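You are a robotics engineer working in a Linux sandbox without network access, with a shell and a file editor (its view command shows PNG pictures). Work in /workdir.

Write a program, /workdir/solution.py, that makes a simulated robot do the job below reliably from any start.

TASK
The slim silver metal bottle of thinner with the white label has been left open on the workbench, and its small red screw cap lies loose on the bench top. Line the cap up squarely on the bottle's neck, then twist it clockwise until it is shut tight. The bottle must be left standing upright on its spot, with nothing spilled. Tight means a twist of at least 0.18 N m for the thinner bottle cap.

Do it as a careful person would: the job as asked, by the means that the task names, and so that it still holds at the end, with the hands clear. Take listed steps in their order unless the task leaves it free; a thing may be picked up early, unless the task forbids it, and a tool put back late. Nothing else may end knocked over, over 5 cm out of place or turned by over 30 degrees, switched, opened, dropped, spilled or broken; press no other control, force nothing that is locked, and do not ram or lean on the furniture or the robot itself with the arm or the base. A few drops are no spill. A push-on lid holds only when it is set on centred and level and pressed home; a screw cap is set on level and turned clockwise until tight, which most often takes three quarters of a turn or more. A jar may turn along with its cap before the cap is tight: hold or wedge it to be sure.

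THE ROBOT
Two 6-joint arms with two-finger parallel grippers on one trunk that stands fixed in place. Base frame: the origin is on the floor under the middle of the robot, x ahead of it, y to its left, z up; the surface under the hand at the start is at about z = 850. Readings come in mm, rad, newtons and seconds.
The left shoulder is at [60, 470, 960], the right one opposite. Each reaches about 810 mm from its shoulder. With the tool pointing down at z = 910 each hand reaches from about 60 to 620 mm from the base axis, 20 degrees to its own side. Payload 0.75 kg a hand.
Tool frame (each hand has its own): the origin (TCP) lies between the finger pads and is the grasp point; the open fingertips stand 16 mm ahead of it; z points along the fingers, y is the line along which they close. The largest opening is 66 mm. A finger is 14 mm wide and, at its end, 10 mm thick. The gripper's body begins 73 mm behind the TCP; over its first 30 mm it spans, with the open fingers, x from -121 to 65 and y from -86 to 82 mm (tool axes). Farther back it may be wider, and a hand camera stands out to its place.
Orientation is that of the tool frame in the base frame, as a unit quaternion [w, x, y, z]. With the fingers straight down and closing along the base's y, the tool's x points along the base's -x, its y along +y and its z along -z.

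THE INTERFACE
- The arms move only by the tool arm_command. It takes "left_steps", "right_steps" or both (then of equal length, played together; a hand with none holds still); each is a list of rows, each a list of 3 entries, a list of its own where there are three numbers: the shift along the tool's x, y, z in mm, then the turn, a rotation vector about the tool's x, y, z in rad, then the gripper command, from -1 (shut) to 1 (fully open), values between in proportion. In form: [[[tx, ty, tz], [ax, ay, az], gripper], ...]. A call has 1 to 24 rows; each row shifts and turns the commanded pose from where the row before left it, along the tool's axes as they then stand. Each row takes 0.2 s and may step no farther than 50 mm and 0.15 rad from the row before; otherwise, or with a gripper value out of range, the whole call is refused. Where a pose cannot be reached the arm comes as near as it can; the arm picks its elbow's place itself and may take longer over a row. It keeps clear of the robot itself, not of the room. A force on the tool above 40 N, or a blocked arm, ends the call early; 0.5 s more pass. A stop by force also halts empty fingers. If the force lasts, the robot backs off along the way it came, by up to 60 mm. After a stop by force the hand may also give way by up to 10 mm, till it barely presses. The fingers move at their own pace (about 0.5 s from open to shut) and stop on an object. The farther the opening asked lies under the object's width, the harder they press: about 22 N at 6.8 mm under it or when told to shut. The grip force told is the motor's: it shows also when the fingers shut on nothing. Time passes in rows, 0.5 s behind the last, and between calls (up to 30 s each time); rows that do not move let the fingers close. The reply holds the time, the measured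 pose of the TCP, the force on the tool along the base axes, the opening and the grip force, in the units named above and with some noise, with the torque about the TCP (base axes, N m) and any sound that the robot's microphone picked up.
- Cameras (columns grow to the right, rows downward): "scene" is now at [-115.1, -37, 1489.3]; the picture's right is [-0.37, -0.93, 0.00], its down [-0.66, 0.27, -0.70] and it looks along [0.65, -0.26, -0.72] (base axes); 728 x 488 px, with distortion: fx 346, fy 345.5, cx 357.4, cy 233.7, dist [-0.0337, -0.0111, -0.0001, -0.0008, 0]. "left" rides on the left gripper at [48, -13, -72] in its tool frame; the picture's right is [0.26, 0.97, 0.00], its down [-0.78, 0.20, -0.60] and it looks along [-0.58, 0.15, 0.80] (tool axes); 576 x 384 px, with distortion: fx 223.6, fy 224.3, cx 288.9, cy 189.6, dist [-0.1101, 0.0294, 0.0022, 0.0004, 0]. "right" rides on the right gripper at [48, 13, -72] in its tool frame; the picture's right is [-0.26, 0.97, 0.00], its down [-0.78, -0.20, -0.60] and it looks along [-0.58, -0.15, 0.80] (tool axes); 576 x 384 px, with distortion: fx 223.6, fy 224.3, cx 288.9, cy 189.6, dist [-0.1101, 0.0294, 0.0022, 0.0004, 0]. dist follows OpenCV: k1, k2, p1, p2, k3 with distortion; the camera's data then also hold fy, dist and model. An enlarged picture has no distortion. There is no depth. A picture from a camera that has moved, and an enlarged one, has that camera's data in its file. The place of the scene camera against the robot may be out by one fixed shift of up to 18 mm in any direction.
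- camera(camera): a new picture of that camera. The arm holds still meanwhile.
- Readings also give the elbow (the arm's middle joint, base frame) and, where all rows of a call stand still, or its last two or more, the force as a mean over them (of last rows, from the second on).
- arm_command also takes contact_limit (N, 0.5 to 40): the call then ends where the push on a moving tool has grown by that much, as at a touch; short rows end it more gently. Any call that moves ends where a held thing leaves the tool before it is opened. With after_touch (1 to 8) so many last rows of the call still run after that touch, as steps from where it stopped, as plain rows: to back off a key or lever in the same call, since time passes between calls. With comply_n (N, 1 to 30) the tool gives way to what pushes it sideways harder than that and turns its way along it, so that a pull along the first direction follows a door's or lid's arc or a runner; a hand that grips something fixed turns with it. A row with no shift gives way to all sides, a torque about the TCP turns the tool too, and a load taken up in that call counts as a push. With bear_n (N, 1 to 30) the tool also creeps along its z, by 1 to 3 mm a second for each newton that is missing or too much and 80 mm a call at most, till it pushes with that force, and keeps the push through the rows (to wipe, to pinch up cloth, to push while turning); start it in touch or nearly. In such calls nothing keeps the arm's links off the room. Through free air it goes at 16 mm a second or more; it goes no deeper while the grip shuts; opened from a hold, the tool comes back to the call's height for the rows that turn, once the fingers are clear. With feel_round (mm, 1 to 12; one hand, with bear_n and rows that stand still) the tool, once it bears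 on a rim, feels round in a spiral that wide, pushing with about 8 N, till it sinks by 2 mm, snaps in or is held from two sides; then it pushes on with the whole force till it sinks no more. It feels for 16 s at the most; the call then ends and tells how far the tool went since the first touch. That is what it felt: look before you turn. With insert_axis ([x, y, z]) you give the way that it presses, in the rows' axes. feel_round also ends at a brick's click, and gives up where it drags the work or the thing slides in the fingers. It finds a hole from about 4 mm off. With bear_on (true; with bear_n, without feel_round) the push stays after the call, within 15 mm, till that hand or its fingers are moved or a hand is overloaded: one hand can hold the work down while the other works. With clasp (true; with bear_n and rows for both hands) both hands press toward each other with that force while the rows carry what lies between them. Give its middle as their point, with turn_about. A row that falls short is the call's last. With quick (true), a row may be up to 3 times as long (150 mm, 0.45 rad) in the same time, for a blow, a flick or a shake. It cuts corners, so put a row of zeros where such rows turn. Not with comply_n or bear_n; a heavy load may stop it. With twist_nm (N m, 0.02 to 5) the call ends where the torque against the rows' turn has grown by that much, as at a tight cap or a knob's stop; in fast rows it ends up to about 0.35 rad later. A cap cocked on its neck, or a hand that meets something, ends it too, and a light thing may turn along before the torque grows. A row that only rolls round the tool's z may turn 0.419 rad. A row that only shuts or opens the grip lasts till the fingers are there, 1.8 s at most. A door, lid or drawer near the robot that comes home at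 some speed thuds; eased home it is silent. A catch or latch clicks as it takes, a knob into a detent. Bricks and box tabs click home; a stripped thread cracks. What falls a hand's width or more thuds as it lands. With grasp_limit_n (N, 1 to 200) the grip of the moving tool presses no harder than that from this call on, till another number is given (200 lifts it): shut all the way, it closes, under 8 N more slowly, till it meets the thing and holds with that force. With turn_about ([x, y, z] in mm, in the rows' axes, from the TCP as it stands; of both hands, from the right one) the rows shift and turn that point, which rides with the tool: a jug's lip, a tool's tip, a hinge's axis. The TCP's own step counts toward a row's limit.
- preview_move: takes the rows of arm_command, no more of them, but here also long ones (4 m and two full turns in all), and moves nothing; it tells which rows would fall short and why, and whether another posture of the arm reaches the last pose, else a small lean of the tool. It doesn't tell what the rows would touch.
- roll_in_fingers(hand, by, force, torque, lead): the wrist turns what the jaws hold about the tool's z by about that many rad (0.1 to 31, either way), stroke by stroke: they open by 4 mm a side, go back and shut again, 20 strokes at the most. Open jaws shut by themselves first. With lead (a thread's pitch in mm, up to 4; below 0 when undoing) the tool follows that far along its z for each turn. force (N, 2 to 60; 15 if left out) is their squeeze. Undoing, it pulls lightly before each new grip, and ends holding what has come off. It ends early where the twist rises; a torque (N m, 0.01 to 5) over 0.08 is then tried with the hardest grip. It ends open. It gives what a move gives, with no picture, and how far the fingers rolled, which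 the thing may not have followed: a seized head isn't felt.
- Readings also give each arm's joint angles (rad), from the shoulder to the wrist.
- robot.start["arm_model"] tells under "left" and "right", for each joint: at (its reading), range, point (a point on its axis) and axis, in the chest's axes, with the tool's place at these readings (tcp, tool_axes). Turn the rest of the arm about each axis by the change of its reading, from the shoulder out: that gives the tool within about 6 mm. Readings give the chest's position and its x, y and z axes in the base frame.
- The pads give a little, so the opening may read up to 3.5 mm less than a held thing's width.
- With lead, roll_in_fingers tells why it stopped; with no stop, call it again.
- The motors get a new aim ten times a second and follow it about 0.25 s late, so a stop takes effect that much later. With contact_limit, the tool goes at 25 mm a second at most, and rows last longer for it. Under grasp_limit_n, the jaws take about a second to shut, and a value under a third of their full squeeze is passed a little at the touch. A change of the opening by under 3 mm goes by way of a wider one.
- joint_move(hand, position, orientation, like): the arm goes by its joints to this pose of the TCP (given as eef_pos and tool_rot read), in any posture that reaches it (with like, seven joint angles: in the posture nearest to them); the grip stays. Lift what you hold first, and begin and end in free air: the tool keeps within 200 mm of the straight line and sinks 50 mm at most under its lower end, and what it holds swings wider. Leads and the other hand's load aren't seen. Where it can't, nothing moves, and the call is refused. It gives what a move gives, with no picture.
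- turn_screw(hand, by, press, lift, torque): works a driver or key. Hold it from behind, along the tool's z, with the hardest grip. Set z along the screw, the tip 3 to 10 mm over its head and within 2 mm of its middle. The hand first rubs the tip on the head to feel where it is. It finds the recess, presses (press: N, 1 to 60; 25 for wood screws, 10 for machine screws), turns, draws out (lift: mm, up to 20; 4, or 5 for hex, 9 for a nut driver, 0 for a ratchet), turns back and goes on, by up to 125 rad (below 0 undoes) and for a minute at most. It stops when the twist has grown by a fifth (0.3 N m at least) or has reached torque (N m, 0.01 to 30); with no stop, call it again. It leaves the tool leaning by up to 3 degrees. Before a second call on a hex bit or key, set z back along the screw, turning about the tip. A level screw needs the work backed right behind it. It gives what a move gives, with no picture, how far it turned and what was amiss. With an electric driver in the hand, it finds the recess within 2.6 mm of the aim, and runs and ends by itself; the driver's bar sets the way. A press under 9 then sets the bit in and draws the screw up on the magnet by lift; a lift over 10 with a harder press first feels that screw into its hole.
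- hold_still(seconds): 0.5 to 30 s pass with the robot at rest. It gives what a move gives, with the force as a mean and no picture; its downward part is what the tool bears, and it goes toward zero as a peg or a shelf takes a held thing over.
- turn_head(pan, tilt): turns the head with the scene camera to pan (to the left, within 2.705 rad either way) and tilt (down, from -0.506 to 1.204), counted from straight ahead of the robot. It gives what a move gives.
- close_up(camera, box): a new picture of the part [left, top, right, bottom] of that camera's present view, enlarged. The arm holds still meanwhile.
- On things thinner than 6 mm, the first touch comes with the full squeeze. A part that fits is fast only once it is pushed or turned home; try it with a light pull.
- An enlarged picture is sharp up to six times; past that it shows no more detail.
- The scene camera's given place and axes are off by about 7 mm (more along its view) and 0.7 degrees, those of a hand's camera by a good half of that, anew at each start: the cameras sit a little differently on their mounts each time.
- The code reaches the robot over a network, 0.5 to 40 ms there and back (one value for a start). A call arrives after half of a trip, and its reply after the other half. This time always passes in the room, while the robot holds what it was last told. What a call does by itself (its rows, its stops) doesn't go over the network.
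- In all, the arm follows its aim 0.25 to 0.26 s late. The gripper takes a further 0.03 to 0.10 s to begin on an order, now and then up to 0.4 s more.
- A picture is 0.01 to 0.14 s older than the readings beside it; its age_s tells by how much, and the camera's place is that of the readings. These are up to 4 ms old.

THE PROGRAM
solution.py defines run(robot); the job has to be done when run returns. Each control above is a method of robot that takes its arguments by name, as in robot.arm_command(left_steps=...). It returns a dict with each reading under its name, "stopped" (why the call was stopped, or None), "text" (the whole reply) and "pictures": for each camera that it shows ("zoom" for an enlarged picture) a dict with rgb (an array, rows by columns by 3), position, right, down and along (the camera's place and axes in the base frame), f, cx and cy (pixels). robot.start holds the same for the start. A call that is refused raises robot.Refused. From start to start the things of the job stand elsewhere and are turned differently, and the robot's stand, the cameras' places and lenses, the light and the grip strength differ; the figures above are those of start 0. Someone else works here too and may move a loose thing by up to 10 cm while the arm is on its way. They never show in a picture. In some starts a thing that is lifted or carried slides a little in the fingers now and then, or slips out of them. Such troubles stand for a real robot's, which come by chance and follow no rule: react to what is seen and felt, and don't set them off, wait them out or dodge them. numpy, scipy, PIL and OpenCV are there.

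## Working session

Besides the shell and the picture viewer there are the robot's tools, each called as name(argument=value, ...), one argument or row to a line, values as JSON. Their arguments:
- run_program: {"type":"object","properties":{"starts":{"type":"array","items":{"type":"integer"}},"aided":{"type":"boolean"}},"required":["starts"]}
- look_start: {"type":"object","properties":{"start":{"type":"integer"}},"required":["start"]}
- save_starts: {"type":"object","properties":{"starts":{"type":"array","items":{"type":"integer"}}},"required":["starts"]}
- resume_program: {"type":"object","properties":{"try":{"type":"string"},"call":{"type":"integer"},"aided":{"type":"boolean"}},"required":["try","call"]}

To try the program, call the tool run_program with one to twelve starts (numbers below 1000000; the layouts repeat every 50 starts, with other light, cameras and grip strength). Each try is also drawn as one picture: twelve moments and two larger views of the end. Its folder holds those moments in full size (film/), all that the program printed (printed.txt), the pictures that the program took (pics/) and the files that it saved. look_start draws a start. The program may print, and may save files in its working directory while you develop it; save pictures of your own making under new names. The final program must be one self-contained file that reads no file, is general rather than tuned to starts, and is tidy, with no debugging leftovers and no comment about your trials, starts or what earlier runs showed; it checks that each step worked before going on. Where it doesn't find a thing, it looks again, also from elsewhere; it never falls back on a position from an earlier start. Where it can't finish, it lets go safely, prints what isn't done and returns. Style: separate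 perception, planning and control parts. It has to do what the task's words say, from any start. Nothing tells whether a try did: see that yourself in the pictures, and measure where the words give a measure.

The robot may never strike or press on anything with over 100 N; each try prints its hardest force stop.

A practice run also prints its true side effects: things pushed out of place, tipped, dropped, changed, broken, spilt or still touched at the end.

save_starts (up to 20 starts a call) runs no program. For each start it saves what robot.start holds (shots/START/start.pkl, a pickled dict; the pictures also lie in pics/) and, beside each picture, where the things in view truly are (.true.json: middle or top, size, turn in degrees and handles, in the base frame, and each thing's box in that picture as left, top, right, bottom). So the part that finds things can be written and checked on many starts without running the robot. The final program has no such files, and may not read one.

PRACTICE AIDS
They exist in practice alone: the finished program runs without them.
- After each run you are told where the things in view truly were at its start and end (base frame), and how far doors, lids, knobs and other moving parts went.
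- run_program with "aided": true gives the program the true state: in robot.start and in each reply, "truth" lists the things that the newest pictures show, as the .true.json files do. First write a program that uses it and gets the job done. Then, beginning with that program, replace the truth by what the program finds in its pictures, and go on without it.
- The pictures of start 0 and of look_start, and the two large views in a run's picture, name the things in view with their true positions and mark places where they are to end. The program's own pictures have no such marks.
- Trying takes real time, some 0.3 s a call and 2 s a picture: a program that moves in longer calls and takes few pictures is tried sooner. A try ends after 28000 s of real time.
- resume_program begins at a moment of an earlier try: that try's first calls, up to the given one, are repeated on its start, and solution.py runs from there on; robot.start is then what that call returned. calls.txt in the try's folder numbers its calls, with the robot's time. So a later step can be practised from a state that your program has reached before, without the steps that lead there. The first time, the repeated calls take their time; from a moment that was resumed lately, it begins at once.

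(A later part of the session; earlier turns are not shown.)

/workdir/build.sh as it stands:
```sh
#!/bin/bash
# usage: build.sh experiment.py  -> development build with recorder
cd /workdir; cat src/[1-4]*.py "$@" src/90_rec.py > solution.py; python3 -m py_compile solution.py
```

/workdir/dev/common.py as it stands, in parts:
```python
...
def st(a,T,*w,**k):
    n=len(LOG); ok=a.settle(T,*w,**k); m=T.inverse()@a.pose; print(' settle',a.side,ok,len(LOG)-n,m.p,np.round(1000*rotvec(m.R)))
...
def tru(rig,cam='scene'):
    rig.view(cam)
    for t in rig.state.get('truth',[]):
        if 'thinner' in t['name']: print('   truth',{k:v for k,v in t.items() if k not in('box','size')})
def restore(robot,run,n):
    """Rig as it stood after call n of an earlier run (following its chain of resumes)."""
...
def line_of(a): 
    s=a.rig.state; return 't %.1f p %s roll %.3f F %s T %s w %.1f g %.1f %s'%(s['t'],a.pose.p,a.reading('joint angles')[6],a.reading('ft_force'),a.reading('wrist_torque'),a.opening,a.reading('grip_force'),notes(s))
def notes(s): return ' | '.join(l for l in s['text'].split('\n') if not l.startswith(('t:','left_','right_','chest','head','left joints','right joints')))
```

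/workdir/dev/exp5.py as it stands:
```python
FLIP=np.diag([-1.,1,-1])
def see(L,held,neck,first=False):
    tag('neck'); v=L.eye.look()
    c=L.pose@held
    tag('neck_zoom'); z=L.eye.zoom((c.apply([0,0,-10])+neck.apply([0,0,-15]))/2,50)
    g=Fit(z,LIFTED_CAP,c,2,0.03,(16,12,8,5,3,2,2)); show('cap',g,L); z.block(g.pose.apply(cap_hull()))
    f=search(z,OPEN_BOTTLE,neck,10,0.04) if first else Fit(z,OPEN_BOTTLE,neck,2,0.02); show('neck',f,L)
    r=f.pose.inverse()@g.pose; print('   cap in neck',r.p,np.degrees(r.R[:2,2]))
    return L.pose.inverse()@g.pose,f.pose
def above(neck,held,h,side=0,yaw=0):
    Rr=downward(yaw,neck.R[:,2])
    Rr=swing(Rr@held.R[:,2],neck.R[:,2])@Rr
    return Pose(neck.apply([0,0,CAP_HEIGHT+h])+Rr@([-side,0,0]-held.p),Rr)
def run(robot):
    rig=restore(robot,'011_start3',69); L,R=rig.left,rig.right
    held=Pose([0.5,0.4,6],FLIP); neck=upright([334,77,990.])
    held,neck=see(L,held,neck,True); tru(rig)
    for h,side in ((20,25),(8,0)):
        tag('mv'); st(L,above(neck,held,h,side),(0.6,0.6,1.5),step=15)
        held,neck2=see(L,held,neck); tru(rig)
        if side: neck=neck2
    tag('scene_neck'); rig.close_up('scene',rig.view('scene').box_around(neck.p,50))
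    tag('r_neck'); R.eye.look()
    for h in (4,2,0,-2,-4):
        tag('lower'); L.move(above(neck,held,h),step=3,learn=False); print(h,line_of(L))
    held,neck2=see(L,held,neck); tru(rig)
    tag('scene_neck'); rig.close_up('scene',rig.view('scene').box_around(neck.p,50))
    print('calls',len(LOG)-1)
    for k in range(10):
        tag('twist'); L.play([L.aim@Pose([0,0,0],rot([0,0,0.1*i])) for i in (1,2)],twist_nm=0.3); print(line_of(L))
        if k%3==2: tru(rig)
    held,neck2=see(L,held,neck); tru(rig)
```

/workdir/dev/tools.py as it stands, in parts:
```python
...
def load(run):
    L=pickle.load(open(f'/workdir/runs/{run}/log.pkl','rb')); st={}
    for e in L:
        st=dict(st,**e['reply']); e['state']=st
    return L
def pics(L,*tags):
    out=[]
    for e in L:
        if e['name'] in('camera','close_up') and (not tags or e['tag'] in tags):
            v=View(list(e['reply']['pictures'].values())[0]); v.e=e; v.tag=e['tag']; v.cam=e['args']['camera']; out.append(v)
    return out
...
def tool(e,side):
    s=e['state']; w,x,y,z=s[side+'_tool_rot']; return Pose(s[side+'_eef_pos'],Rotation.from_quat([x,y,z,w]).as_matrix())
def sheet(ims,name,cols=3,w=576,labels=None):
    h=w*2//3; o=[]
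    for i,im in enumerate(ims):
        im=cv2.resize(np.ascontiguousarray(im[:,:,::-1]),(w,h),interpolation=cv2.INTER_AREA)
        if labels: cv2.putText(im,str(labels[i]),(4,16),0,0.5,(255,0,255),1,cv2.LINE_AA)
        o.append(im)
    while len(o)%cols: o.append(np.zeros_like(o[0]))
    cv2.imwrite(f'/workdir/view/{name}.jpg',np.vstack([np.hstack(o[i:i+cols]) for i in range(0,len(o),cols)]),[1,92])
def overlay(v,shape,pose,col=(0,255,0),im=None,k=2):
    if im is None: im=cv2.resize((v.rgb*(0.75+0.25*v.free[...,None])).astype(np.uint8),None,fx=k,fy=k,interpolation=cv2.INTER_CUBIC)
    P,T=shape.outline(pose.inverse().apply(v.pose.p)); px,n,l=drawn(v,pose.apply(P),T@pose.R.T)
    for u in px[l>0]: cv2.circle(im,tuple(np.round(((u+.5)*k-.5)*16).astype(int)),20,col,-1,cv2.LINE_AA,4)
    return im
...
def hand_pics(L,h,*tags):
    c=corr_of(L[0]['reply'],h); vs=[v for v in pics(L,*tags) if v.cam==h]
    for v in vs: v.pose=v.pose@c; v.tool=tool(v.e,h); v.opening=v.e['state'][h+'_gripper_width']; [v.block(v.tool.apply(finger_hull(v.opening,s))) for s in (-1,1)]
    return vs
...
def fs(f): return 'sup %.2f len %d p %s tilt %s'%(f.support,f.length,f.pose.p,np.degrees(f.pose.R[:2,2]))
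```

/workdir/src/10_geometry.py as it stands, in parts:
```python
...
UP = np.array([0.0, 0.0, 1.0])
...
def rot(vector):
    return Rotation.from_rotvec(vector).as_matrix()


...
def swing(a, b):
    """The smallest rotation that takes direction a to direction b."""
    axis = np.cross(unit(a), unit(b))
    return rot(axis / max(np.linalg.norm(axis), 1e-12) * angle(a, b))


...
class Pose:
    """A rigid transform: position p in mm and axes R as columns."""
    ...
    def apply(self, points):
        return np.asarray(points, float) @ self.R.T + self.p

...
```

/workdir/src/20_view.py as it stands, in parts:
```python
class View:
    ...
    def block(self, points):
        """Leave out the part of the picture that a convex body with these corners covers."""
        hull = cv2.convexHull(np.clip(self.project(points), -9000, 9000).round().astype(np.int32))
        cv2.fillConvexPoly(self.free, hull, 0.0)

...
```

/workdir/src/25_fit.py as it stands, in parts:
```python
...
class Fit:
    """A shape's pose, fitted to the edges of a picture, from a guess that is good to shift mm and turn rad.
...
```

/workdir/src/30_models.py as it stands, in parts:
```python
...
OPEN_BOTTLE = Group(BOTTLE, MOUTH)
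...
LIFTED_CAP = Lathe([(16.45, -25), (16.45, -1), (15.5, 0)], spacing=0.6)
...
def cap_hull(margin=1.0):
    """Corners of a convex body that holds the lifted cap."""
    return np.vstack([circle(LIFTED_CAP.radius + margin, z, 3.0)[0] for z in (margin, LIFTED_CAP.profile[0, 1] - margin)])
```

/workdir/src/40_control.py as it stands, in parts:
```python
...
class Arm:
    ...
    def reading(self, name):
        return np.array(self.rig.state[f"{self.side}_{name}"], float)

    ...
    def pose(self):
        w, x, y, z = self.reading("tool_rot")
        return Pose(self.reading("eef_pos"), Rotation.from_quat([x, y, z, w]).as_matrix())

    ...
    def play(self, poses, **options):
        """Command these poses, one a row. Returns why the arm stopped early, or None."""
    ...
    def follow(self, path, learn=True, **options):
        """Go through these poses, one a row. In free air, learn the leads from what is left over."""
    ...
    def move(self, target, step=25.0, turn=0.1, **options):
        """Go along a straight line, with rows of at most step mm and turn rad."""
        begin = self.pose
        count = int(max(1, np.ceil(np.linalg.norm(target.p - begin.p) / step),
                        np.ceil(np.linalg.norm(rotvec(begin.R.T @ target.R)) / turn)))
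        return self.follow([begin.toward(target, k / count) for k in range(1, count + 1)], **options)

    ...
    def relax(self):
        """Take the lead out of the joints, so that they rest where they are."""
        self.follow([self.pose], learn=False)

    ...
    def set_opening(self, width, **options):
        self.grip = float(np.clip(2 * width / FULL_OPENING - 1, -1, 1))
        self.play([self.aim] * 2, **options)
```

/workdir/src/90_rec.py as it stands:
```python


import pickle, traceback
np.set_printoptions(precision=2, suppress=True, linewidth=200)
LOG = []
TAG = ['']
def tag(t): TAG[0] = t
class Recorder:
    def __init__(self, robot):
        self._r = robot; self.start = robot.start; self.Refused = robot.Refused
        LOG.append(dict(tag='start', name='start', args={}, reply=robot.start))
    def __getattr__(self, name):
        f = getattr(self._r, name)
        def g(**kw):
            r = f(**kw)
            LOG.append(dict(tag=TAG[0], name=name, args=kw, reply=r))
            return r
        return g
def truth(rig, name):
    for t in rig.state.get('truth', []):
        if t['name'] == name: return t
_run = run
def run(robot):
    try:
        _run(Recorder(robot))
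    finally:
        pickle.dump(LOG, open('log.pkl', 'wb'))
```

```bash
cd /workdir; head -32 runs/012_start3/printed.txt; cat > /tmp/b.py <<'E'
exec(open('dev/tools.py').read())
L=load('012_start3')[70:]
vs=pics(L,'scene_neck','r_neck','neck_zoom')
vs=[v for v in vs if v.e['name']=='close_up' or v.cam=='right']
sheet([v.rgb for v in vs[1:9]],'a',3,640,[v.tag for v in vs[1:9]])
E
python3 /tmp/b.py
```

```text
cap sup 0.93 len 332 p [ 348.23   62.83 1034.85] tilt [ 0.64 -0.17] in tool [0.37 0.19 7.85] [-0.64  0.06]
neck sup 0.79 len 774 p [332.    70.21 991.14] tilt [3.03 1.33] in tool [16.62  7.37 51.59] [-3.03  1.56]
   cap in neck [13.91 -8.4  44.32] [-2.39 -1.49]
   truth {'name': 'thinner bottle', 'centre': [334.0, 67.0, 920.0], 'yaw': 34.0, 'tilt': 0, 'foot_top_z': [850.0, 990.0]}
   truth {'name': 'thinner bottle cap', 'centre': [349.0, 59.0, 1029.0], 'yaw': 172.0, 'tilt': 2, 'foot_top_z': [1022.0, 1035.0]}
 settle left True 3 [-0.26 -0.11  0.57] [-2.  4.  0.]
cap sup 0.94 len 308 p [ 358.99   71.51 1018.96] tilt [3.52 0.92] in tool [ 0.13  0.92 10.34] [-0.89 -0.22]
neck sup 0.85 len 929 p [332.74  70.23 992.24] tilt [2.99 1.38] in tool [25.13  0.18 38.26] [-0.36  0.23]
   cap in neck [24.82  0.62 28.08] [ 0.53 -0.46]
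   truth {'name': 'thinner bottle', 'centre': [335.0, 67.0, 920.0], 'yaw': 34.0, 'tilt': 0, 'foot_top_z': [850.0, 990.0]}
   truth {'name': 'thinner bottle cap', 'centre': [359.0, 68.0, 1012.0], 'yaw': 171.0, 'tilt': 1, 'foot_top_z': [1006.0, 1018.0]}
 settle left True 10 [-0.15 -0.32 -1.44] [ 4. -3. -2.]
cap sup 0.93 len 324 p [ 334.31   70.31 1013.15] tilt [3.47 2.04] in tool [-0.18  0.86 10.83] [-1.53  0.2 ]
neck sup 0.78 len 378 p [333.07  70.11 990.85] tilt [3.04 1.29] in tool [ 0.3   1.37 33.16] [-1.1  -0.55]
   cap in neck [ 0.06 -0.3  22.33] [0.43 0.75]
   truth {'name': 'thinner bottle', 'centre': [335.0, 67.0, 921.0], 'yaw': 34.0, 'tilt': 0, 'foot_top_z': [850.0, 991.0]}
   truth {'name': 'thinner bottle cap', 'centre': [335.0, 67.0, 1006.0], 'yaw': 171.0, 'tilt': 0, 'foot_top_z': [1000.0, 1012.0]}
4 t 84.3 p [ 334.3   70.2 1017.4] roll 0.956 F [ 13.  -16.8  10.3] T [ 0.21  0.36 -0.07] w 31.5 g 32.1 
2 t 85.0 p [ 334.2   70.2 1017.3] roll 0.958 F [ 6.6 -6.9  3.6] T [-0.13  0.19 -0.06] w 31.5 g 32.4 
0 t 85.8 p [ 334.1   70.  1016.9] roll 0.960 F [ 13.6 -16.   11.5] T [ 0.22  0.32 -0.03] w 31.5 g 31.9 
-2 t 86.7 p [ 334.1   70.1 1016.6] roll 0.960 F [ 13.1 -16.3  13.6] T [ 0.4   0.36 -0.03] w 31.5 g 32.1 
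-4 t 87.7 p [ 334.    70.2 1016.5] roll 0.960 F [ 5.6 -7.6 17.2] T [0.5  0.27 0.02] w 31.5 g 31.8 
cap sup 0.92 len 313 p [ 333.9    70.48 1005.9 ] tilt [3.18 2.  ] in tool [-0.09  0.58 10.59] [-2.16  0.39]
neck sup 0.78 len 386 p [332.87  69.91 990.52] tilt [2.97 1.29] in tool [ 0.66  0.44 25.99] [-1.94 -0.33]
   cap in neck [ 0.23  0.23 15.42] [0.21 0.71]
   truth {'name': 'thinner bottle', 'centre': [334.0, 67.0, 920.0], 'yaw': 34.0, 'tilt': 0, 'foot_top_z': [850.0, 990.0]}
   truth {'name': 'thinner bottle cap', 'centre': [334.0, 67.0, 999.0], 'yaw': 171.0, 'tilt': 0, 'foot_top_z': [993.0, 1005.0]}
calls 104
t 89.1 p [ 334.1   70.1 1016.4] roll 0.768 F [ 11.5 -13.7  18.8] T [0.37 0.28 0.06] w 31.5 g 32.0 
t 90.1 p [ 334.    70.  1016.3] roll 0.569 F [  8.7 -11.1  17.4] T [0.26 0.22 0.05] w 31.5 g 31.9 
t 91.0 p [ 333.9   69.8 1016.1] roll 0.363 F [ 5.2 -6.8 15.2] T [0.12 0.34 0.06] w 31.5 g 32.4 
   truth {'name': 'thinner bottle', 'centre': [334.0, 67.0, 920.0], 'yaw': 34.0, 'tilt': 0, 'foot_top_z': [850.0, 990.0]}
```

View /workdir/view/a.jpg

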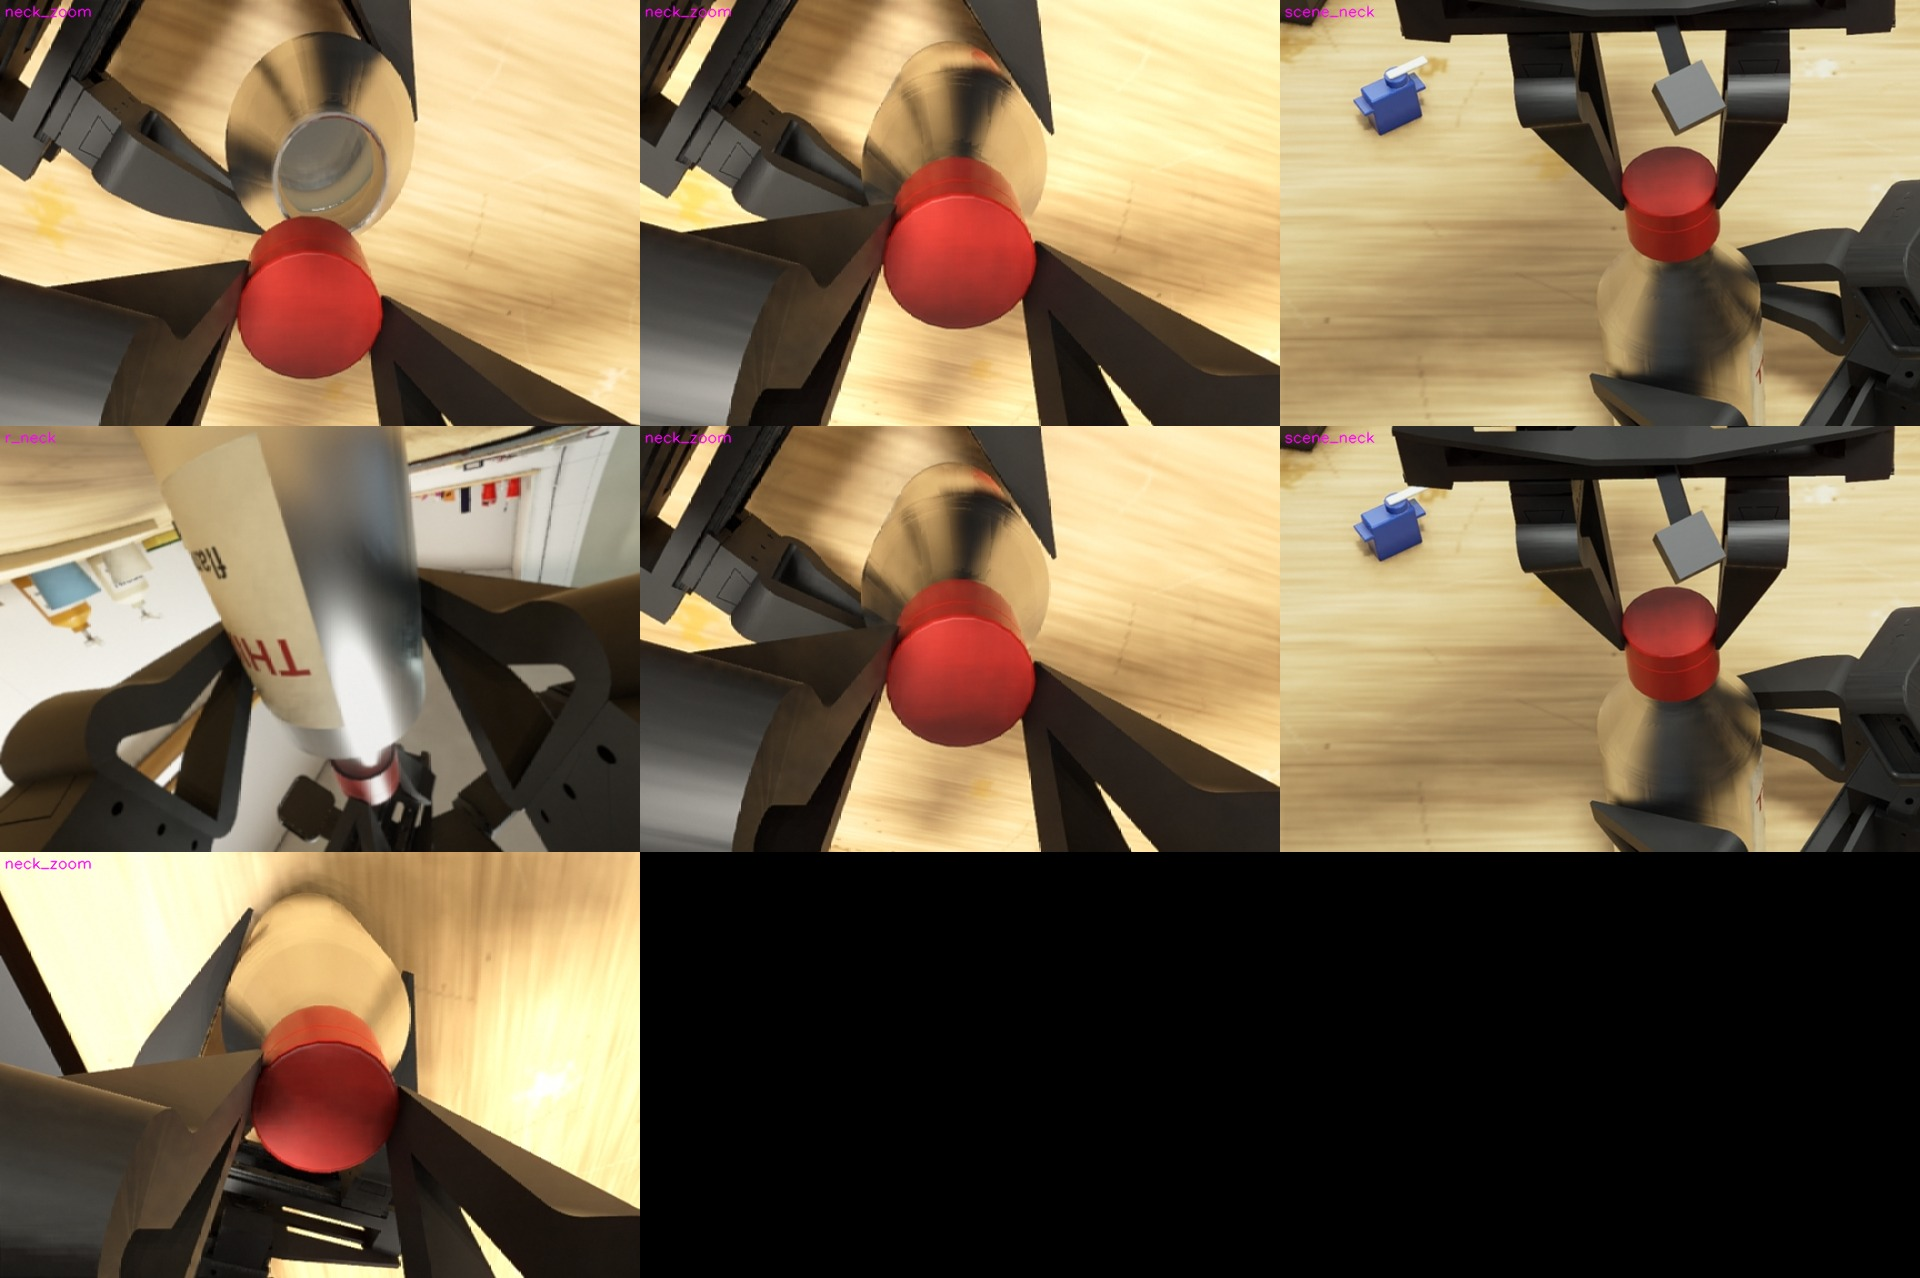

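```bash
cd /workdir; tail -3 runs/012_start3/calls.txt; python3 - <<'E'
s=open('/workdir/dev/exp5.py').read()
open('/workdir/dev/neck.py','w').write(s[:s.index('def run(')])
E
cat > dev/exp6.py <<'E'
def spin(a,by,row=0.1,**k):
    n=int(np.ceil(abs(by)/row)); A=a.aim
    return a.play([A@Pose([0,0,0],rot([0,0,by*i/n])) for i in range(1,n+1)],**k)
def run(robot):
    rig=restore(robot,'012_start3',120); L,R=rig.left,rig.right
    L.relax(); L.set_opening(45); print(line_of(L)); tru(rig)
    T=L.pose; L.move(T@Pose([0,0,4],rot([0,0,-1.8])),turn=0.14); L.move(T@Pose([0,0,4],rot([0,0,-3.6])),turn=0.14); st(L,T@Pose([0,0,4],rot([0,0,-3.6])),(0.7,0.7,1.2)); print(line_of(L)); tru(rig)
    L.relax(); L.set_opening(0); print(line_of(L)); print('calls',len(LOG)-1)
    for k in range(26):
        tag('twist'); r=spin(L,0.2,twist_nm=0.3); print(line_of(L),'| R T',R.reading('wrist_torque'))
        if k%4==3 or r: tru(rig)
        if r or L.reading('wrist_torque')[2]>0.45: break
E
./build.sh dev/common.py dev/neck.py dev/exp6.py
```

```text
118 98.0 s camera
119 98.1 s close_up
120 98.3 s camera
```

resume_program(
  try="012_start3",
  call=120,
  aided=true,
)

```text
start 3: the program ran to its end; ended at 125 s after 25 calls; force stops 0; side effects: thinner bottle was pushed out of place; thinner bottle is still touched; thinner bottle/cap is still touched; picture: runs/013_start3/film.png
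truly, at the start (base frame, mm): thinner bottle middle [334.0, -126.0, 920.0], turned 17.0 degrees; thinner bottle cap middle [300.0, 70.0, 856.0], turned -90.0 degrees; blue servo middle [525.0, 215.0, 863.0], turned -55.0 degrees; plywood wing rib middle [516.0, -349.0, 851.0], turned -82.0 degrees; plywood panel middle [655.0, 80.0, 856.0], turned -90.0 degrees; bench scale tare button middle [598.0, -379.0, 869.0], slid to -0.0 (shut 0.0, open 2.0)
truly, at the end (base frame, mm): thinner bottle middle [335.0, 67.0, 922.0], turned 34.0 degrees; thinner bottle cap middle [334.0, 67.0, 998.0], turned -99.0 degrees; blue servo middle [525.0, 215.0, 863.0], turned -55.0 degrees; plywood panel middle [655.0, 80.0, 856.0], turned -90.0 degrees; white flight pack middle [650.0, 274.0, 869.0], turned -104.0 degrees; spruce block middle [655.0, -120.0, 859.0], turned -90.0 degrees; plywood wing rib middle [525.0, 388.0, 851.0], turned -102.0 degrees; green flight pack middle [675.0, 362.0, 869.0], turned -94.0 degrees
truly, parts that move: bench scale tare button slides from 0 (shut) to 2 (open) mm: -0 at the start, -0 to -0 on the way, -0 at the end
 
calls 128
t 112.7 p [ 333.    70.2 1012.9] roll 2.377 F [-8.9 12.3 -3.2] T [-0.33  0.    0.06] w 31.3 g 32.2  | R T [-0.28  0.04 -0.01]
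t 113.6 p [ 333.    70.2 1013. ] roll 2.175 F [-8.   9.3 -2.4] T [-0.32  0.03  0.11] w 31.3 g 32.0  | R T [-0.22 -0.04  0.03]
t 114.5 p [ 333.    70.2 1013.1] roll 1.976 F [-5.6  7.8  0.8] T [-0.19  0.09  0.08] w 31.3 g 31.6  | R T [-0.22 -0.1   0.03]
t 115.5 p [ 333.    70.2 1013.2] roll 1.768 F [-2.8  2.6 -1.1] T [0.02 0.2  0.04] w 31.3 g 32.0  | R T [-0.19 -0.16  0.01]
   truth {'name': 'thinner bottle', 'centre': [335.0, 68.0, 921.0], 'yaw': 34.0, 'tilt': 1, 'foot_top_z': [851.0, 992.0]}
   truth {'name': 'thinner bottle cap', 'centre': [334.0, 67.0, 999.0], 'yaw': 11.0, 'tilt': 1, 'foot_top_z': [993.0, 1005.0]}
t 116.5 p [ 333.    70.2 1013.1] roll 1.573 F [ 1.8 -2.5  0.8] T [0.18 0.29 0.08] w 31.3 g 31.7  | R T [-0.09 -0.25  0.07]
t 117.4 p [ 333.    70.2 1013.1] roll 1.374 F [ 0.4 -1.1  0.4] T [0.11 0.19 0.09] w 31.3 g 32.4  | R T [-0.13 -0.23  0.04]
t 118.4 p [ 332.9   70.2 1013. ] roll 1.173 F [ 3.8 -5.3  3.6] T [0.29 0.41 0.05] w 31.3 g 32.3  | R T [-0.15 -0.27 -0.03]
t 119.3 p [ 333.    70.2 1012.9] roll 0.972 F [ 4.6 -6.2  3. ] T [0.27 0.45 0.02] w 31.3 g 32.1  | R T [-0.13 -0.27  0.01]
   truth {'name': 'thinner bottle', 'centre': [335.0, 67.0, 922.0], 'yaw': 34.0, 'tilt': 1, 'foot_top_z': [851.0, 992.0]}
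   truth {'name': 'thinner bottle cap', 'centre': [334.0, 67.0, 999.0], 'yaw': -34.0, 'tilt': 1, 'foot_top_z': [992.0, 1005.0]}
t 120.3 p [ 333.    70.3 1012.8] roll 0.771 F [ 4.1 -6.2  2.4] T [0.35 0.44 0.03] w 31.3 g 32.4  | R T [-0.16 -0.22  0.01]
t 121.3 p [ 333.    70.3 1012.7] roll 0.572 F [ 2.6 -3.7  2. ] T [0.24 0.33 0.07] w 31.3 g 32.0  | R T [-0.18 -0.18  0.  ]
t 122.2 p [ 333.    70.3 1012.6] roll 0.370 F [  9.9 -14.4   7.9] T [0.41 0.5  0.05] w 31.3 g 32.1  | R T [ 0.09 -0.31  0.06]
t 123.2 p [ 333.    70.3 1012.5] roll 0.178 F [-1.3  0.7  1.2] T [0.02 0.21 0.19] w 31.3 g 32.0  | R T [-0.27 -0.19 -0.11]
   truth {'name': 'thinner bottle', 'centre': [335.0, 67.0, 922.0], 'yaw': 34.0, 'tilt': 1, 'foot_top_z': [851.0, 993.0]}
   truth {'name': 'thinner bottle cap', 'centre': [334.0, 67.0, 998.0], 'yaw': -80.0, 'tilt': 1, 'foot_top_z': [992.0, 1004.0]}
t 124.1 p [ 333.    70.3 1012.5] roll -0.009 F [-4.4  4.4  0.3] T [-0.14 -0.05  0.39] w 31.3 g 32.1  | R T [-0.32 -0.18 -0.25]
t 125.1 p [ 333.1   70.3 1012.6] roll -0.178 F [-4.4  2.1  0.7] T [0.09 0.15 0.82] w 31.5 g 32.2  | R T [-0.41 -0.22 -0.64]
```

```bash
cd /workdir; cat runs/013_start3/printed.txt | sed 's/truth {.name.: .thinner//' | cut -c1-330
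```

```text
t 103.3 p [ 332.8   69.9 1015.7] roll -1.033 F [-2.7  1.9 -1.2] T [ 0.13  0.02 -0.05] w 45.4 g 0.0 
    bottle', 'centre': [334.0, 67.0, 920.0], 'yaw': 34.0, 'tilt': 0, 'foot_top_z': [850.0, 991.0]}
    bottle cap', 'centre': [334.0, 67.0, 998.0], 'yaw': 57.0, 'tilt': 0, 'foot_top_z': [992.0, 1004.0]}
 settle left True 0 [-0.29 -0.08 -1.01] [-4.  2.  4.]
t 109.8 p [ 332.8   70.1 1012.7] roll 2.559 F [-6.   7.5 -1. ] T [ 0.18  0.01 -0.06] w 45.4 g 0.0 
    bottle', 'centre': [334.0, 67.0, 920.0], 'yaw': 34.0, 'tilt': 0, 'foot_top_z': [850.0, 991.0]}
    bottle cap', 'centre': [334.0, 67.0, 998.0], 'yaw': 57.0, 'tilt': 0, 'foot_top_z': [992.0, 1004.0]}
t 111.7 p [ 333.1   70.2 1012.7] roll 2.566 F [-0.7  1.  -0.1] T [-0.01 -0.05  0.04] w 31.3 g 32.0 
calls 128
t 112.7 p [ 333.    70.2 1012.9] roll 2.377 F [-8.9 12.3 -3.2] T [-0.33  0.    0.06] w 31.3 g 32.2  | R T [-0.28  0.04 -0.01]
t 113.6 p [ 333.    70.2 1013. ] roll 2.175 F [-8.   9.3 -2.4] T [-0.32  0.03  0.11] w 31.3 g 32.0  | R T [-0.22 -0.04  0.03]
t 114.5 p [ 333.    70.2 1013.1] roll 1.976 F [-5.6  7.8  0.8] T [-0.19  0.09  0.08] w 31.3 g 31.6  | R T [-0.22 -0.1   0.03]
t 115.5 p [ 333.    70.2 1013.2] roll 1.768 F [-2.8  2.6 -1.1] T [0.02 0.2  0.04] w 31.3 g 32.0  | R T [-0.19 -0.16  0.01]
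    bottle', 'centre': [335.0, 68.0, 921.0], 'yaw': 34.0, 'tilt': 1, 'foot_top_z': [851.0, 992.0]}
    bottle cap', 'centre': [334.0, 67.0, 999.0], 'yaw': 11.0, 'tilt': 1, 'foot_top_z': [993.0, 1005.0]}
t 116.5 p [ 333.    70.2 1013.1] roll 1.573 F [ 1.8 -2.5  0.8] T [0.18 0.29 0.08] w 31.3 g 31.7  | R T [-0.09 -0.25  0.07]
t 117.4 p [ 333.    70.2 1013.1] roll 1.374 F [ 0.4 -1.1  0.4] T [0.11 0.19 0.09] w 31.3 g 32.4  | R T [-0.13 -0.23  0.04]
t 118.4 p [ 332.9   70.2 1013. ] roll 1.173 F [ 3.8 -5.3  3.6] T [0.29 0.41 0.05] w 31.3 g 32.3  | R T [-0.15 -0.27 -0.03]
t 119.3 p [ 333.    70.2 1012.9] roll 0.972 F [ 4.6 -6.2  3. ] T [0.27 0.45 0.02] w 31.3 g 32.1  | R T [-0.13 -0.27  0.01]
    bottle', 'centre': [335.0, 67.0, 922.0], 'yaw': 34.0, 'tilt': 1, 'foot_top_z': [851.0, 992.0]}
    bottle cap', 'centre': [334.0, 67.0, 999.0], 'yaw': -34.0, 'tilt': 1, 'foot_top_z': [992.0, 1005.0]}
t 120.3 p [ 333.    70.3 1012.8] roll 0.771 F [ 4.1 -6.2  2.4] T [0.35 0.44 0.03] w 31.3 g 32.4  | R T [-0.16 -0.22  0.01]
t 121.3 p [ 333.    70.3 1012.7] roll 0.572 F [ 2.6 -3.7  2. ] T [0.24 0.33 0.07] w 31.3 g 32.0  | R T [-0.18 -0.18  0.  ]
t 122.2 p [ 333.    70.3 1012.6] roll 0.370 F [  9.9 -14.4   7.9] T [0.41 0.5  0.05] w 31.3 g 32.1  | R T [ 0.09 -0.31  0.06]
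t 123.2 p [ 333.    70.3 1012.5] roll 0.178 F [-1.3  0.7  1.2] T [0.02 0.21 0.19] w 31.3 g 32.0  | R T [-0.27 -0.19 -0.11]
    bottle', 'centre': [335.0, 67.0, 922.0], 'yaw': 34.0, 'tilt': 1, 'foot_top_z': [851.0, 993.0]}
    bottle cap', 'centre': [334.0, 67.0, 998.0], 'yaw': -80.0, 'tilt': 1, 'foot_top_z': [992.0, 1004.0]}
t 124.1 p [ 333.    70.3 1012.5] roll -0.009 F [-4.4  4.4  0.3] T [-0.14 -0.05  0.39] w 31.3 g 32.1  | R T [-0.32 -0.18 -0.25]
t 125.1 p [ 333.1   70.3 1012.6] roll -0.178 F [-4.4  2.1  0.7] T [0.09 0.15 0.82] w 31.5 g 32.2  | R T [-0.41 -0.22 -0.64]
```

```bash
cd /workdir; python3 - <<'E'
import pickle
L=pickle.load(open('/workdir/runs/012_start3/log.pkl','rb'))
print([(i,e['tag'],e['name']) for i,e in enumerate(L)][86:100])
E
cat > dev/exp7.py <<'E'
def trial(OFF,TILT,robot):
    rig=restore(robot,'012_start3',92); L,R=rig.left,rig.right
    held=Pose([0,0.8,10.8],FLIP); neck=Pose([333,70.1,991.],swing(UP,[0.053,0.023,1]))
    held,neck=see(L,held,neck)
    aim=neck@Pose([0,OFF,0],rot([np.radians(TILT),0,0]))
    st(L,above(aim,held,11,0,1.6),(0.6,0.6,1.5),turn=0.14)
    held,neck=see(L,held,neck); aim=neck@Pose([0,OFF,0],rot([np.radians(TILT),0,0]))
    st(L,above(aim,held,9,0,1.6),(0.5,0.5,1.5))
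    for h in (4,0):
        tag('lower'); L.move(above(aim,held,h,0,1.6),step=3,learn=False); print(h,line_of(L))
    held,n2=see(L,held,neck); tru(rig)
    th=0
    while th<5.4:
        tq=-L.reading('wrist_torque')@L.pose.R[:,2]
        d=0.3 if tq<0.14 else 0.06
        r=L.follow([above(aim,held,-0.6*(th+d*i/3),0,1.6-th-d*i/3) for i in (1,2,3)],learn=False); th+=d
        tq=-L.reading('wrist_torque')@L.pose.R[:,2]
        print('%.2f tq %.2f R %.2f z %.1f'%(th,tq,R.reading('wrist_torque')[2],L.pose.p[2]),L.reading('ft_force'),notes(rig.state))
        if r or tq>0.45: break
    held,n2=see(L,held,neck); tru(rig)
    L.relax(); L.set_opening(48); tru(rig)
E
cat > /tmp/t.py <<'E'
def run(robot): trial(3,0,robot)
E
./build.sh dev/common.py dev/neck.py dev/exp7.py /tmp/t.py
```

```text
[(86, 'mv', 'arm_command'), (87, 'mv', 'arm_command'), (88, 'mv', 'arm_command'), (89, 'neck', 'camera'), (90, 'neck_zoom', 'close_up'), (91, 'neck_zoom', 'camera'), (92, 'scene_neck', 'camera'), (93, 'scene_neck', 'close_up'), (94, 'r_neck', 'camera'), (95, 'lower', 'arm_command'), (96, 'lower', 'arm_command'), (97, 'lower', 'arm_command'), (98, 'lower', 'arm_command'), (99, 'lower', 'arm_command')]
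```

resume_program(
  try="012_start3",
  call=92,
  aided=true,
)

```text
start 3: the program ran to its end; ended at 120 s after 38 calls; force stops 0; side effects: thinner bottle was pushed out of place; thinner bottle is still touched; picture: runs/014_start3/film.png
truly, at the start (base frame, mm): thinner bottle middle [334.0, -126.0, 920.0], turned 17.0 degrees; thinner bottle cap middle [300.0, 70.0, 856.0], turned -90.0 degrees; blue servo middle [525.0, 215.0, 863.0], turned -55.0 degrees; plywood wing rib middle [516.0, -349.0, 851.0], turned -82.0 degrees; plywood panel middle [655.0, 80.0, 856.0], turned -90.0 degrees; bench scale tare button middle [598.0, -379.0, 869.0], slid to -0.0 (shut 0.0, open 2.0)
truly, at the end (base frame, mm): thinner bottle middle [334.0, 68.0, 921.0], turned 34.0 degrees; thinner bottle cap middle [335.0, 68.0, 997.0], turned -7.0 degrees; blue servo middle [525.0, 215.0, 863.0], turned -55.0 degrees; plywood panel middle [655.0, 80.0, 856.0], turned -90.0 degrees; white flight pack middle [650.0, 274.0, 869.0], turned -104.0 degrees; spruce block middle [655.0, -120.0, 859.0], turned -90.0 degrees; plywood wing rib middle [525.0, 388.0, 851.0], turned -102.0 degrees; green flight pack middle [675.0, 362.0, 869.0], turned -94.0 degrees
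truly, parts that move: bench scale tare button slides from 0 (shut) to 2 (open) mm: -0 at the start, -0 to -0 on the way, -0 at the end
21 -0.03] [-0.  0. -4.]
4 t 92.9 p [ 335.4   70.7 1017.4] roll 2.552 F [ 15.2 -22.3   6.7] T [0.21 0.06 0.01] w 31.5 g 32.1 
0 t 93.8 p [ 335.3   70.7 1017. ] roll 2.552 F [ 11.2 -16.1  13.6] T [ 0.33  0.29 -0.05] w 31.5 g 31.8 
cap sup 0.92 len 317 p [ 334.67   70.17 1006.68] tilt [3.73 1.91] in tool [ 0.75  0.01 10.32] [-3.07 -0.32]
neck sup 0.59 len 396 p [333.75  68.08 991.22] tilt [3.23 0.3 ] in tool [ 3.14  0.05 25.77] [-1.48  0.23]
   cap in neck [ 0.05  2.   15.51] [0.5  1.61]
   truth {'name': 'thinner bottle', 'centre': [335.0, 67.0, 920.0], 'yaw': 34.0, 'tilt': 1, 'foot_top_z': [850.0, 991.0]}
   truth {'name': 'thinner bottle cap', 'centre': [335.0, 68.0, 1000.0], 'yaw': -97.0, 'tilt': 1, 'foot_top_z': [993.0, 1006.0]}
0.30 tq 0.05 R -0.15 z 1016.8 [ 15.9 -21.9  10.6] 
0.60 tq 0.07 R -0.04 z 1016.3 [ 14.  -18.5   6.6] 
0.90 tq 0.07 R -0.06 z 1016.0 [ 13.4 -20.3  10.4] 
1.20 tq 0.10 R -0.08 z 1015.8 [  8.3 -13.6   4.5] 
1.50 tq 0.09 R 0.02 z 1015.7 [ 13.4 -19.9   8.6] 
1.80 tq 0.03 R 0.08 z 1015.6 [ 13.3 -20.9   9.3] 
2.10 tq 0.07 R 0.04 z 1015.6 [ 12.  -18.9   9.2] 
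2.40 tq 0.04 R -0.06 z 1015.5 [  9.5 -15.5  13.1] 
2.70 tq 0.05 R 0.03 z 1015.6 [-6.3  8.4 -0.7] 
3.00 tq 0.05 R 0.02 z 1015.6 [-12.9  15.7  -6.6] 
3.30 tq 0.03 R 0.05 z 1015.5 [-12.5  14.5  -4.3] 
3.60 tq 0.04 R 0.05 z 1015.4 [-13.6  15.   -5.8] 
3.90 tq 0.06 R -0.02 z 1015.3 [-13.4  16.6  -5.6] 
4.20 tq 0.05 R -0.02 z 1015.1 [-12.6  16.7  -5.7] 
4.50 tq 0.25 R -0.23 z 1015.1 [-11.7  15.6  -5.5] 
4.56 tq 0.32 R -0.24 z 1014.8 [-7.9  9.6 -5.7] 
4.62 tq 0.39 R -0.28 z 1015.0 [-15.8  19.6 -13.3] 
4.68 tq 0.39 R -0.31 z 1015.2 [-7.6 10.2 -6.2] 
4.74 tq 0.34 R -0.27 z 1015.2 [-5.8  7.4 -5.8] 
4.80 tq 0.82 R -0.71 z 1015.1 [-10.1  10.3  -7.5] 
cap sup 0.91 len 324 p [ 334.16   69.21 1005.38] tilt [2.76 0.99] in tool [0.65 1.11 9.73] [-3.54  0.04]
neck sup 0.81 len 410 p [333.89  68.83 992.42] tilt [3.21 0.95] in tool [ 1.8   1.26 22.64] [-3.09  0.08]
   cap in neck [-0.45  0.17 12.96] [-0.45  0.04]
   truth {'name': 'thinner bottle', 'centre': [334.0, 68.0, 921.0], 'yaw': 34.0, 'tilt': 0, 'foot_top_z': [851.0, 991.0]}
   truth {'name': 'thinner bottle cap', 'centre': [334.0, 68.0, 997.0], 'yaw': -8.0, 'tilt': 1, 'foot_top_z': [991.0, 1003.0]}
   truth {'name': 'thinner bottle', 'centre': [334.0, 68.0, 921.0], 'yaw': 34.0, 'tilt': 0, 'foot_top_z': [851.0, 991.0]}
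   truth {'name': 'thinner bottle cap', 'centre': [335.0, 68.0, 997.0], 'yaw': -7.0, 'tilt': 0, 'foot_top_z': [991.0, 1003.0]}
```

```bash
cd /workdir; cat > dev/p.sh <<'E'
#!/bin/bash
d=${1:-$(ls -d /workdir/runs/* | tail -1)}; sed "s/truth {.name.: .thinner//; s/'//g" $d/printed.txt | cut -c1-260
E
chmod +x dev/p.sh; dev/p.sh | head -16; echo 'def run(robot): trial(0,6,robot)' > /tmp/t.py; ./build.sh dev/common.py dev/neck.py dev/exp7.py /tmp/t.py
```

```text
cap sup 0.90 len 349 p [ 333.09   71.36 1011.45] tilt [3.65 1.52] in tool [ 0.98  1.97 12.54] [-1.71 -0.31]
neck sup 0.78 len 374 p [333.11  70.04 991.12] tilt [3.06 1.3 ] in tool [ 0.27  1.3  32.88] [-1.11 -0.54]
   cap in neck [-1.1   0.86 20.32] [0.59 0.23]
 settle left True 1 [-0.6  -0.   -0.64] [-7.  3.  7.]
cap sup 0.94 len 331 p [ 335.9    74.84 1016.42] tilt [2.96 1.72] in tool [ 0.29  0.42 10.72] [-1.93  0.16]
neck sup 0.70 len 554 p [333.15  67.97 991.57] tilt [3.6  0.61] in tool [ 7.22  1.93 35.65] [-0.81 -0.45]
   cap in neck [ 1.17  6.6  25.04] [-0.63  1.11]
 settle left True 2 [ 0.44  0.21 -0.03] [-0.  0. -4.]
4 t 92.9 p [ 335.4   70.7 1017.4] roll 2.552 F [ 15.2 -22.3   6.7] T [0.21 0.06 0.01] w 31.5 g 32.1 
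0 t 93.8 p [ 335.3   70.7 1017. ] roll 2.552 F [ 11.2 -16.1  13.6] T [ 0.33  0.29 -0.05] w 31.5 g 31.8 
cap sup 0.92 len 317 p [ 334.67   70.17 1006.68] tilt [3.73 1.91] in tool [ 0.75  0.01 10.32] [-3.07 -0.32]
neck sup 0.59 len 396 p [333.75  68.08 991.22] tilt [3.23 0.3 ] in tool [ 3.14  0.05 25.77] [-1.48  0.23]
   cap in neck [ 0.05  2.   15.51] [0.5  1.61]
    bottle, centre: [335.0, 67.0, 920.0], yaw: 34.0, tilt: 1, foot_top_z: [850.0, 991.0]}
    bottle cap, centre: [335.0, 68.0, 1000.0], yaw: -97.0, tilt: 1, foot_top_z: [993.0, 1006.0]}
0.30 tq 0.05 R -0.15 z 1016.8 [ 15.9 -21.9  10.6] 
```

resume_program(
  try="012_start3",
  call=92,
  aided=true,
)

```text
start 3: the program ran to its end; ended at 128 s after 49 calls; force stops 0; side effects: thinner bottle was pushed out of place; thinner bottle is still touched; picture: runs/015_start3/film.png
truly, at the start (base frame, mm): thinner bottle middle [334.0, -126.0, 920.0], turned 17.0 degrees; thinner bottle cap middle [300.0, 70.0, 856.0], turned -90.0 degrees; blue servo middle [525.0, 215.0, 863.0], turned -55.0 degrees; plywood wing rib middle [516.0, -349.0, 851.0], turned -82.0 degrees; plywood panel middle [655.0, 80.0, 856.0], turned -90.0 degrees; bench scale tare button middle [598.0, -379.0, 869.0], slid to -0.0 (shut 0.0, open 2.0)
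truly, at the end (base frame, mm): thinner bottle middle [333.0, 68.0, 920.0], turned 34.0 degrees; thinner bottle cap middle [335.0, 64.0, 996.0], turned -59.0 degrees; blue servo middle [525.0, 215.0, 863.0], turned -55.0 degrees; plywood panel middle [655.0, 80.0, 856.0], turned -90.0 degrees; white flight pack middle [650.0, 274.0, 869.0], turned -104.0 degrees; spruce block middle [655.0, -120.0, 859.0], turned -90.0 degrees; plywood wing rib middle [525.0, 388.0, 851.0], turned -102.0 degrees; green flight pack middle [675.0, 362.0, 869.0], turned -94.0 degrees
truly, parts that move: bench scale tare button slides from 0 (shut) to 2 (open) mm: -0 at the start, -0 to -0 on the way, -0 at the end
  ] w 31.5 g 31.7 
0 t 103.3 p [ 335.6   64.3 1014.3] roll 2.576 F [ 16.2 -24.   15.4] T [ 0.2   0.23 -0.02] w 31.5 g 31.9 
cap sup 0.92 len 319 p [ 334.42   65.17 1003.59] tilt [ 3.79 -6.22] in tool [ 0.68  0.5  10.78] [-2.06 -0.1 ]
neck sup 0.52 len 444 p [335.63  67.41 989.98] tilt [ 5.5  -0.92] in tool [ 0.48 -1.63 24.46] [-7.3  -1.95]
   cap in neck [-2.52 -2.03 13.47] [-1.67 -5.31]
   truth {'name': 'thinner bottle', 'centre': [335.0, 67.0, 920.0], 'yaw': 34.0, 'tilt': 0, 'foot_top_z': [850.0, 990.0]}
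   truth {'name': 'thinner bottle cap', 'centre': [335.0, 63.0, 997.0], 'yaw': -97.0, 'tilt': 9, 'foot_top_z': [988.0, 1006.0]}
0.30 tq 0.06 R -0.07 z 1014.3 [ 17.3 -27.    8.5] 
0.60 tq 0.00 R -0.05 z 1014.3 [ 12.2 -17.6   4.8] 
0.90 tq 0.05 R -0.06 z 1014.3 [ 16.7 -25.9   8.7] 
1.20 tq 0.04 R -0.02 z 1014.3 [ 3.6 -3.2 -3.1] 
1.50 tq 0.09 R 0.03 z 1014.1 [ 13.  -21.5   4.9] 
1.80 tq 0.07 R -0.06 z 1014.0 [ 10.8 -15.6   2.9] 
2.10 tq 0.05 R -0.03 z 1014.0 [ 13.6 -20.8   7.4] 
2.40 tq 0.09 R -0.02 z 1014.2 [ 16.9 -25.    9.9] 
2.70 tq 0.01 R 0.02 z 1014.3 [-5.4  7.2 -5.1] 
3.00 tq 0.04 R 0.02 z 1014.3 [-0.5 -0.6  5.1] 
3.30 tq 0.02 R -0.08 z 1014.2 [-14.2  19.5  -5.9] 
3.60 tq 0.04 R -0.12 z 1014.4 [-13.6  19.4  -5.3] 
3.90 tq 0.07 R -0.04 z 1014.5 [-12.2  19.4  -6.7] 
4.20 tq 0.09 R -0.10 z 1014.8 [-13.8  20.1  -7.4] 
4.50 tq 0.03 R 0.00 z 1014.7 [-7.4 14.  -2. ] 
4.80 tq 0.11 R -0.08 z 1014.7 [-12.6  20.4  -5.5] 
5.10 tq 0.09 R -0.09 z 1014.6 [-12.2  20.6  -4.7] 
5.40 tq 0.04 R -0.15 z 1014.6 [-12.2  20.3  -5.6] 
5.70 tq 0.05 R -0.02 z 1014.4 [ 7.7 -7.4  7.2] left hand out of reach, approached as far as the arm can: row 3 (row 3: joint 6 at its end (1 is at the shoulder); short by 2.0 mm and 0.07 rad)
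cap sup 0.94 len 321 p [ 338.26   66.78 1003.85] tilt [ 2.82 -5.99] in tool [ 0.66  0.9  10.54] [-1.9   0.12]
neck sup 0.61 len 415 p [331.5   69.05 990.54] tilt [3.38 0.42] in tool [-3.41  5.04 24.48] [-6.47 -4.4 ]
   cap in neck [ 5.97 -2.36 13.67] [-0.54 -6.41]
   truth {'name': 'thinner bottle', 'centre': [332.0, 68.0, 920.0], 'yaw': 34.0, 'tilt': 0, 'foot_top_z': [850.0, 990.0]}
   truth {'name': 'thinner bottle cap', 'centre': [339.0, 65.0, 997.0], 'yaw': -59.0, 'tilt': 8, 'foot_top_z': [988.0, 1006.0]}
   truth {'name': 'thinner bottle', 'centre': [333.0, 68.0, 920.0], 'yaw': 34.0, 'tilt': 0, 'foot_top_z': [850.0, 990.0]}
   truth {'name': 'thinner bottle cap', 'centre': [335.0, 64.0, 996.0], 'yaw': -59.0, 'tilt': 0, 'foot_top_z': [990.0, 1002.0]}
```

```bash
cd /workdir; dev/p.sh | head -12; cat > /tmp/b.py <<'E'
exec(open('dev/tools.py').read())
L=load('014_start3'); n=len(pics(L[:93],'neck_zoom'))
vs=[v for v in hand_pics(L,'left','neck_zoom')][-3:]
neck=Pose([333,70.1,991.],swing(UP,[0.053,0.023,1]))
ims=[]
for v in vs[:2]:
    ims.append(overlay(v,OPEN_BOTTLE,neck,k=3))
    g=Fit(v,LIFTED_CAP,v.tool@Pose([.5,.4,10.7],np.diag([-1.,1,-1])),2,0.03); v.block(g.pose.apply(cap_hull()))
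    f=Fit(v,OPEN_BOTTLE,neck,2,0.02); print(fs(f)); ims.append(overlay(v,OPEN_BOTTLE,f.pose,k=3))
sheet(ims,'a',2,960)
E
python3 /tmp/b.py
```

```text
cap sup 0.90 len 343 p [ 332.96   71.07 1011.36] tilt [3.59 1.52] in tool [ 1.11  1.67 12.64] [-1.64 -0.32]
neck sup 0.79 len 375 p [333.    69.73 991.1 ] tilt [3.05 1.31] in tool [ 0.38  0.98 32.92] [-1.11 -0.53]
   cap in neck [-1.12  0.88 20.26] [0.54 0.21]
 settle left True 3 [0.3  0.18 0.06] [-3. -3. -1.]
cap sup 0.94 len 332 p [ 335.58   68.25 1015.74] tilt [ 2.83 -4.65] in tool [ 0.27  0.18 10.82] [-1.87  0.05]
neck sup 0.55 len 460 p [333.93  67.12 990.59] tilt [ 3.81 -0.61] in tool [ 4.25  0.66 35.74] [-5.87 -1.05]
   cap in neck [-0.03  1.4  25.2 ] [-0.97 -4.04]
 settle left False 12 [ 0.28  0.16 -2.05] [ 3.  5. -0.]
4 t 102.4 p [ 335.5   64.  1017.8] roll 2.576 F [ 18.5 -28.5  10.4] T [0.24 0.26 0.  ] w 31.5 g 31.7 
0 t 103.3 p [ 335.6   64.3 1014.3] roll 2.576 F [ 16.2 -24.   15.4] T [ 0.2   0.23 -0.02] w 31.5 g 31.9 
cap sup 0.92 len 319 p [ 334.42   65.17 1003.59] tilt [ 3.79 -6.22] in tool [ 0.68  0.5  10.78] [-2.06 -0.1 ]
neck sup 0.52 len 444 p [335.63  67.41 989.98] tilt [ 5.5  -0.92] in tool [ 0.48 -1.63 24.46] [-7.3  -1.95]
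sup 0.70 len 554 p [333.15  67.97 991.57] tilt [3.59 0.61]
sup 0.59 len 397 p [333.77  68.18 991.19] tilt [3.27 0.4 ]
```

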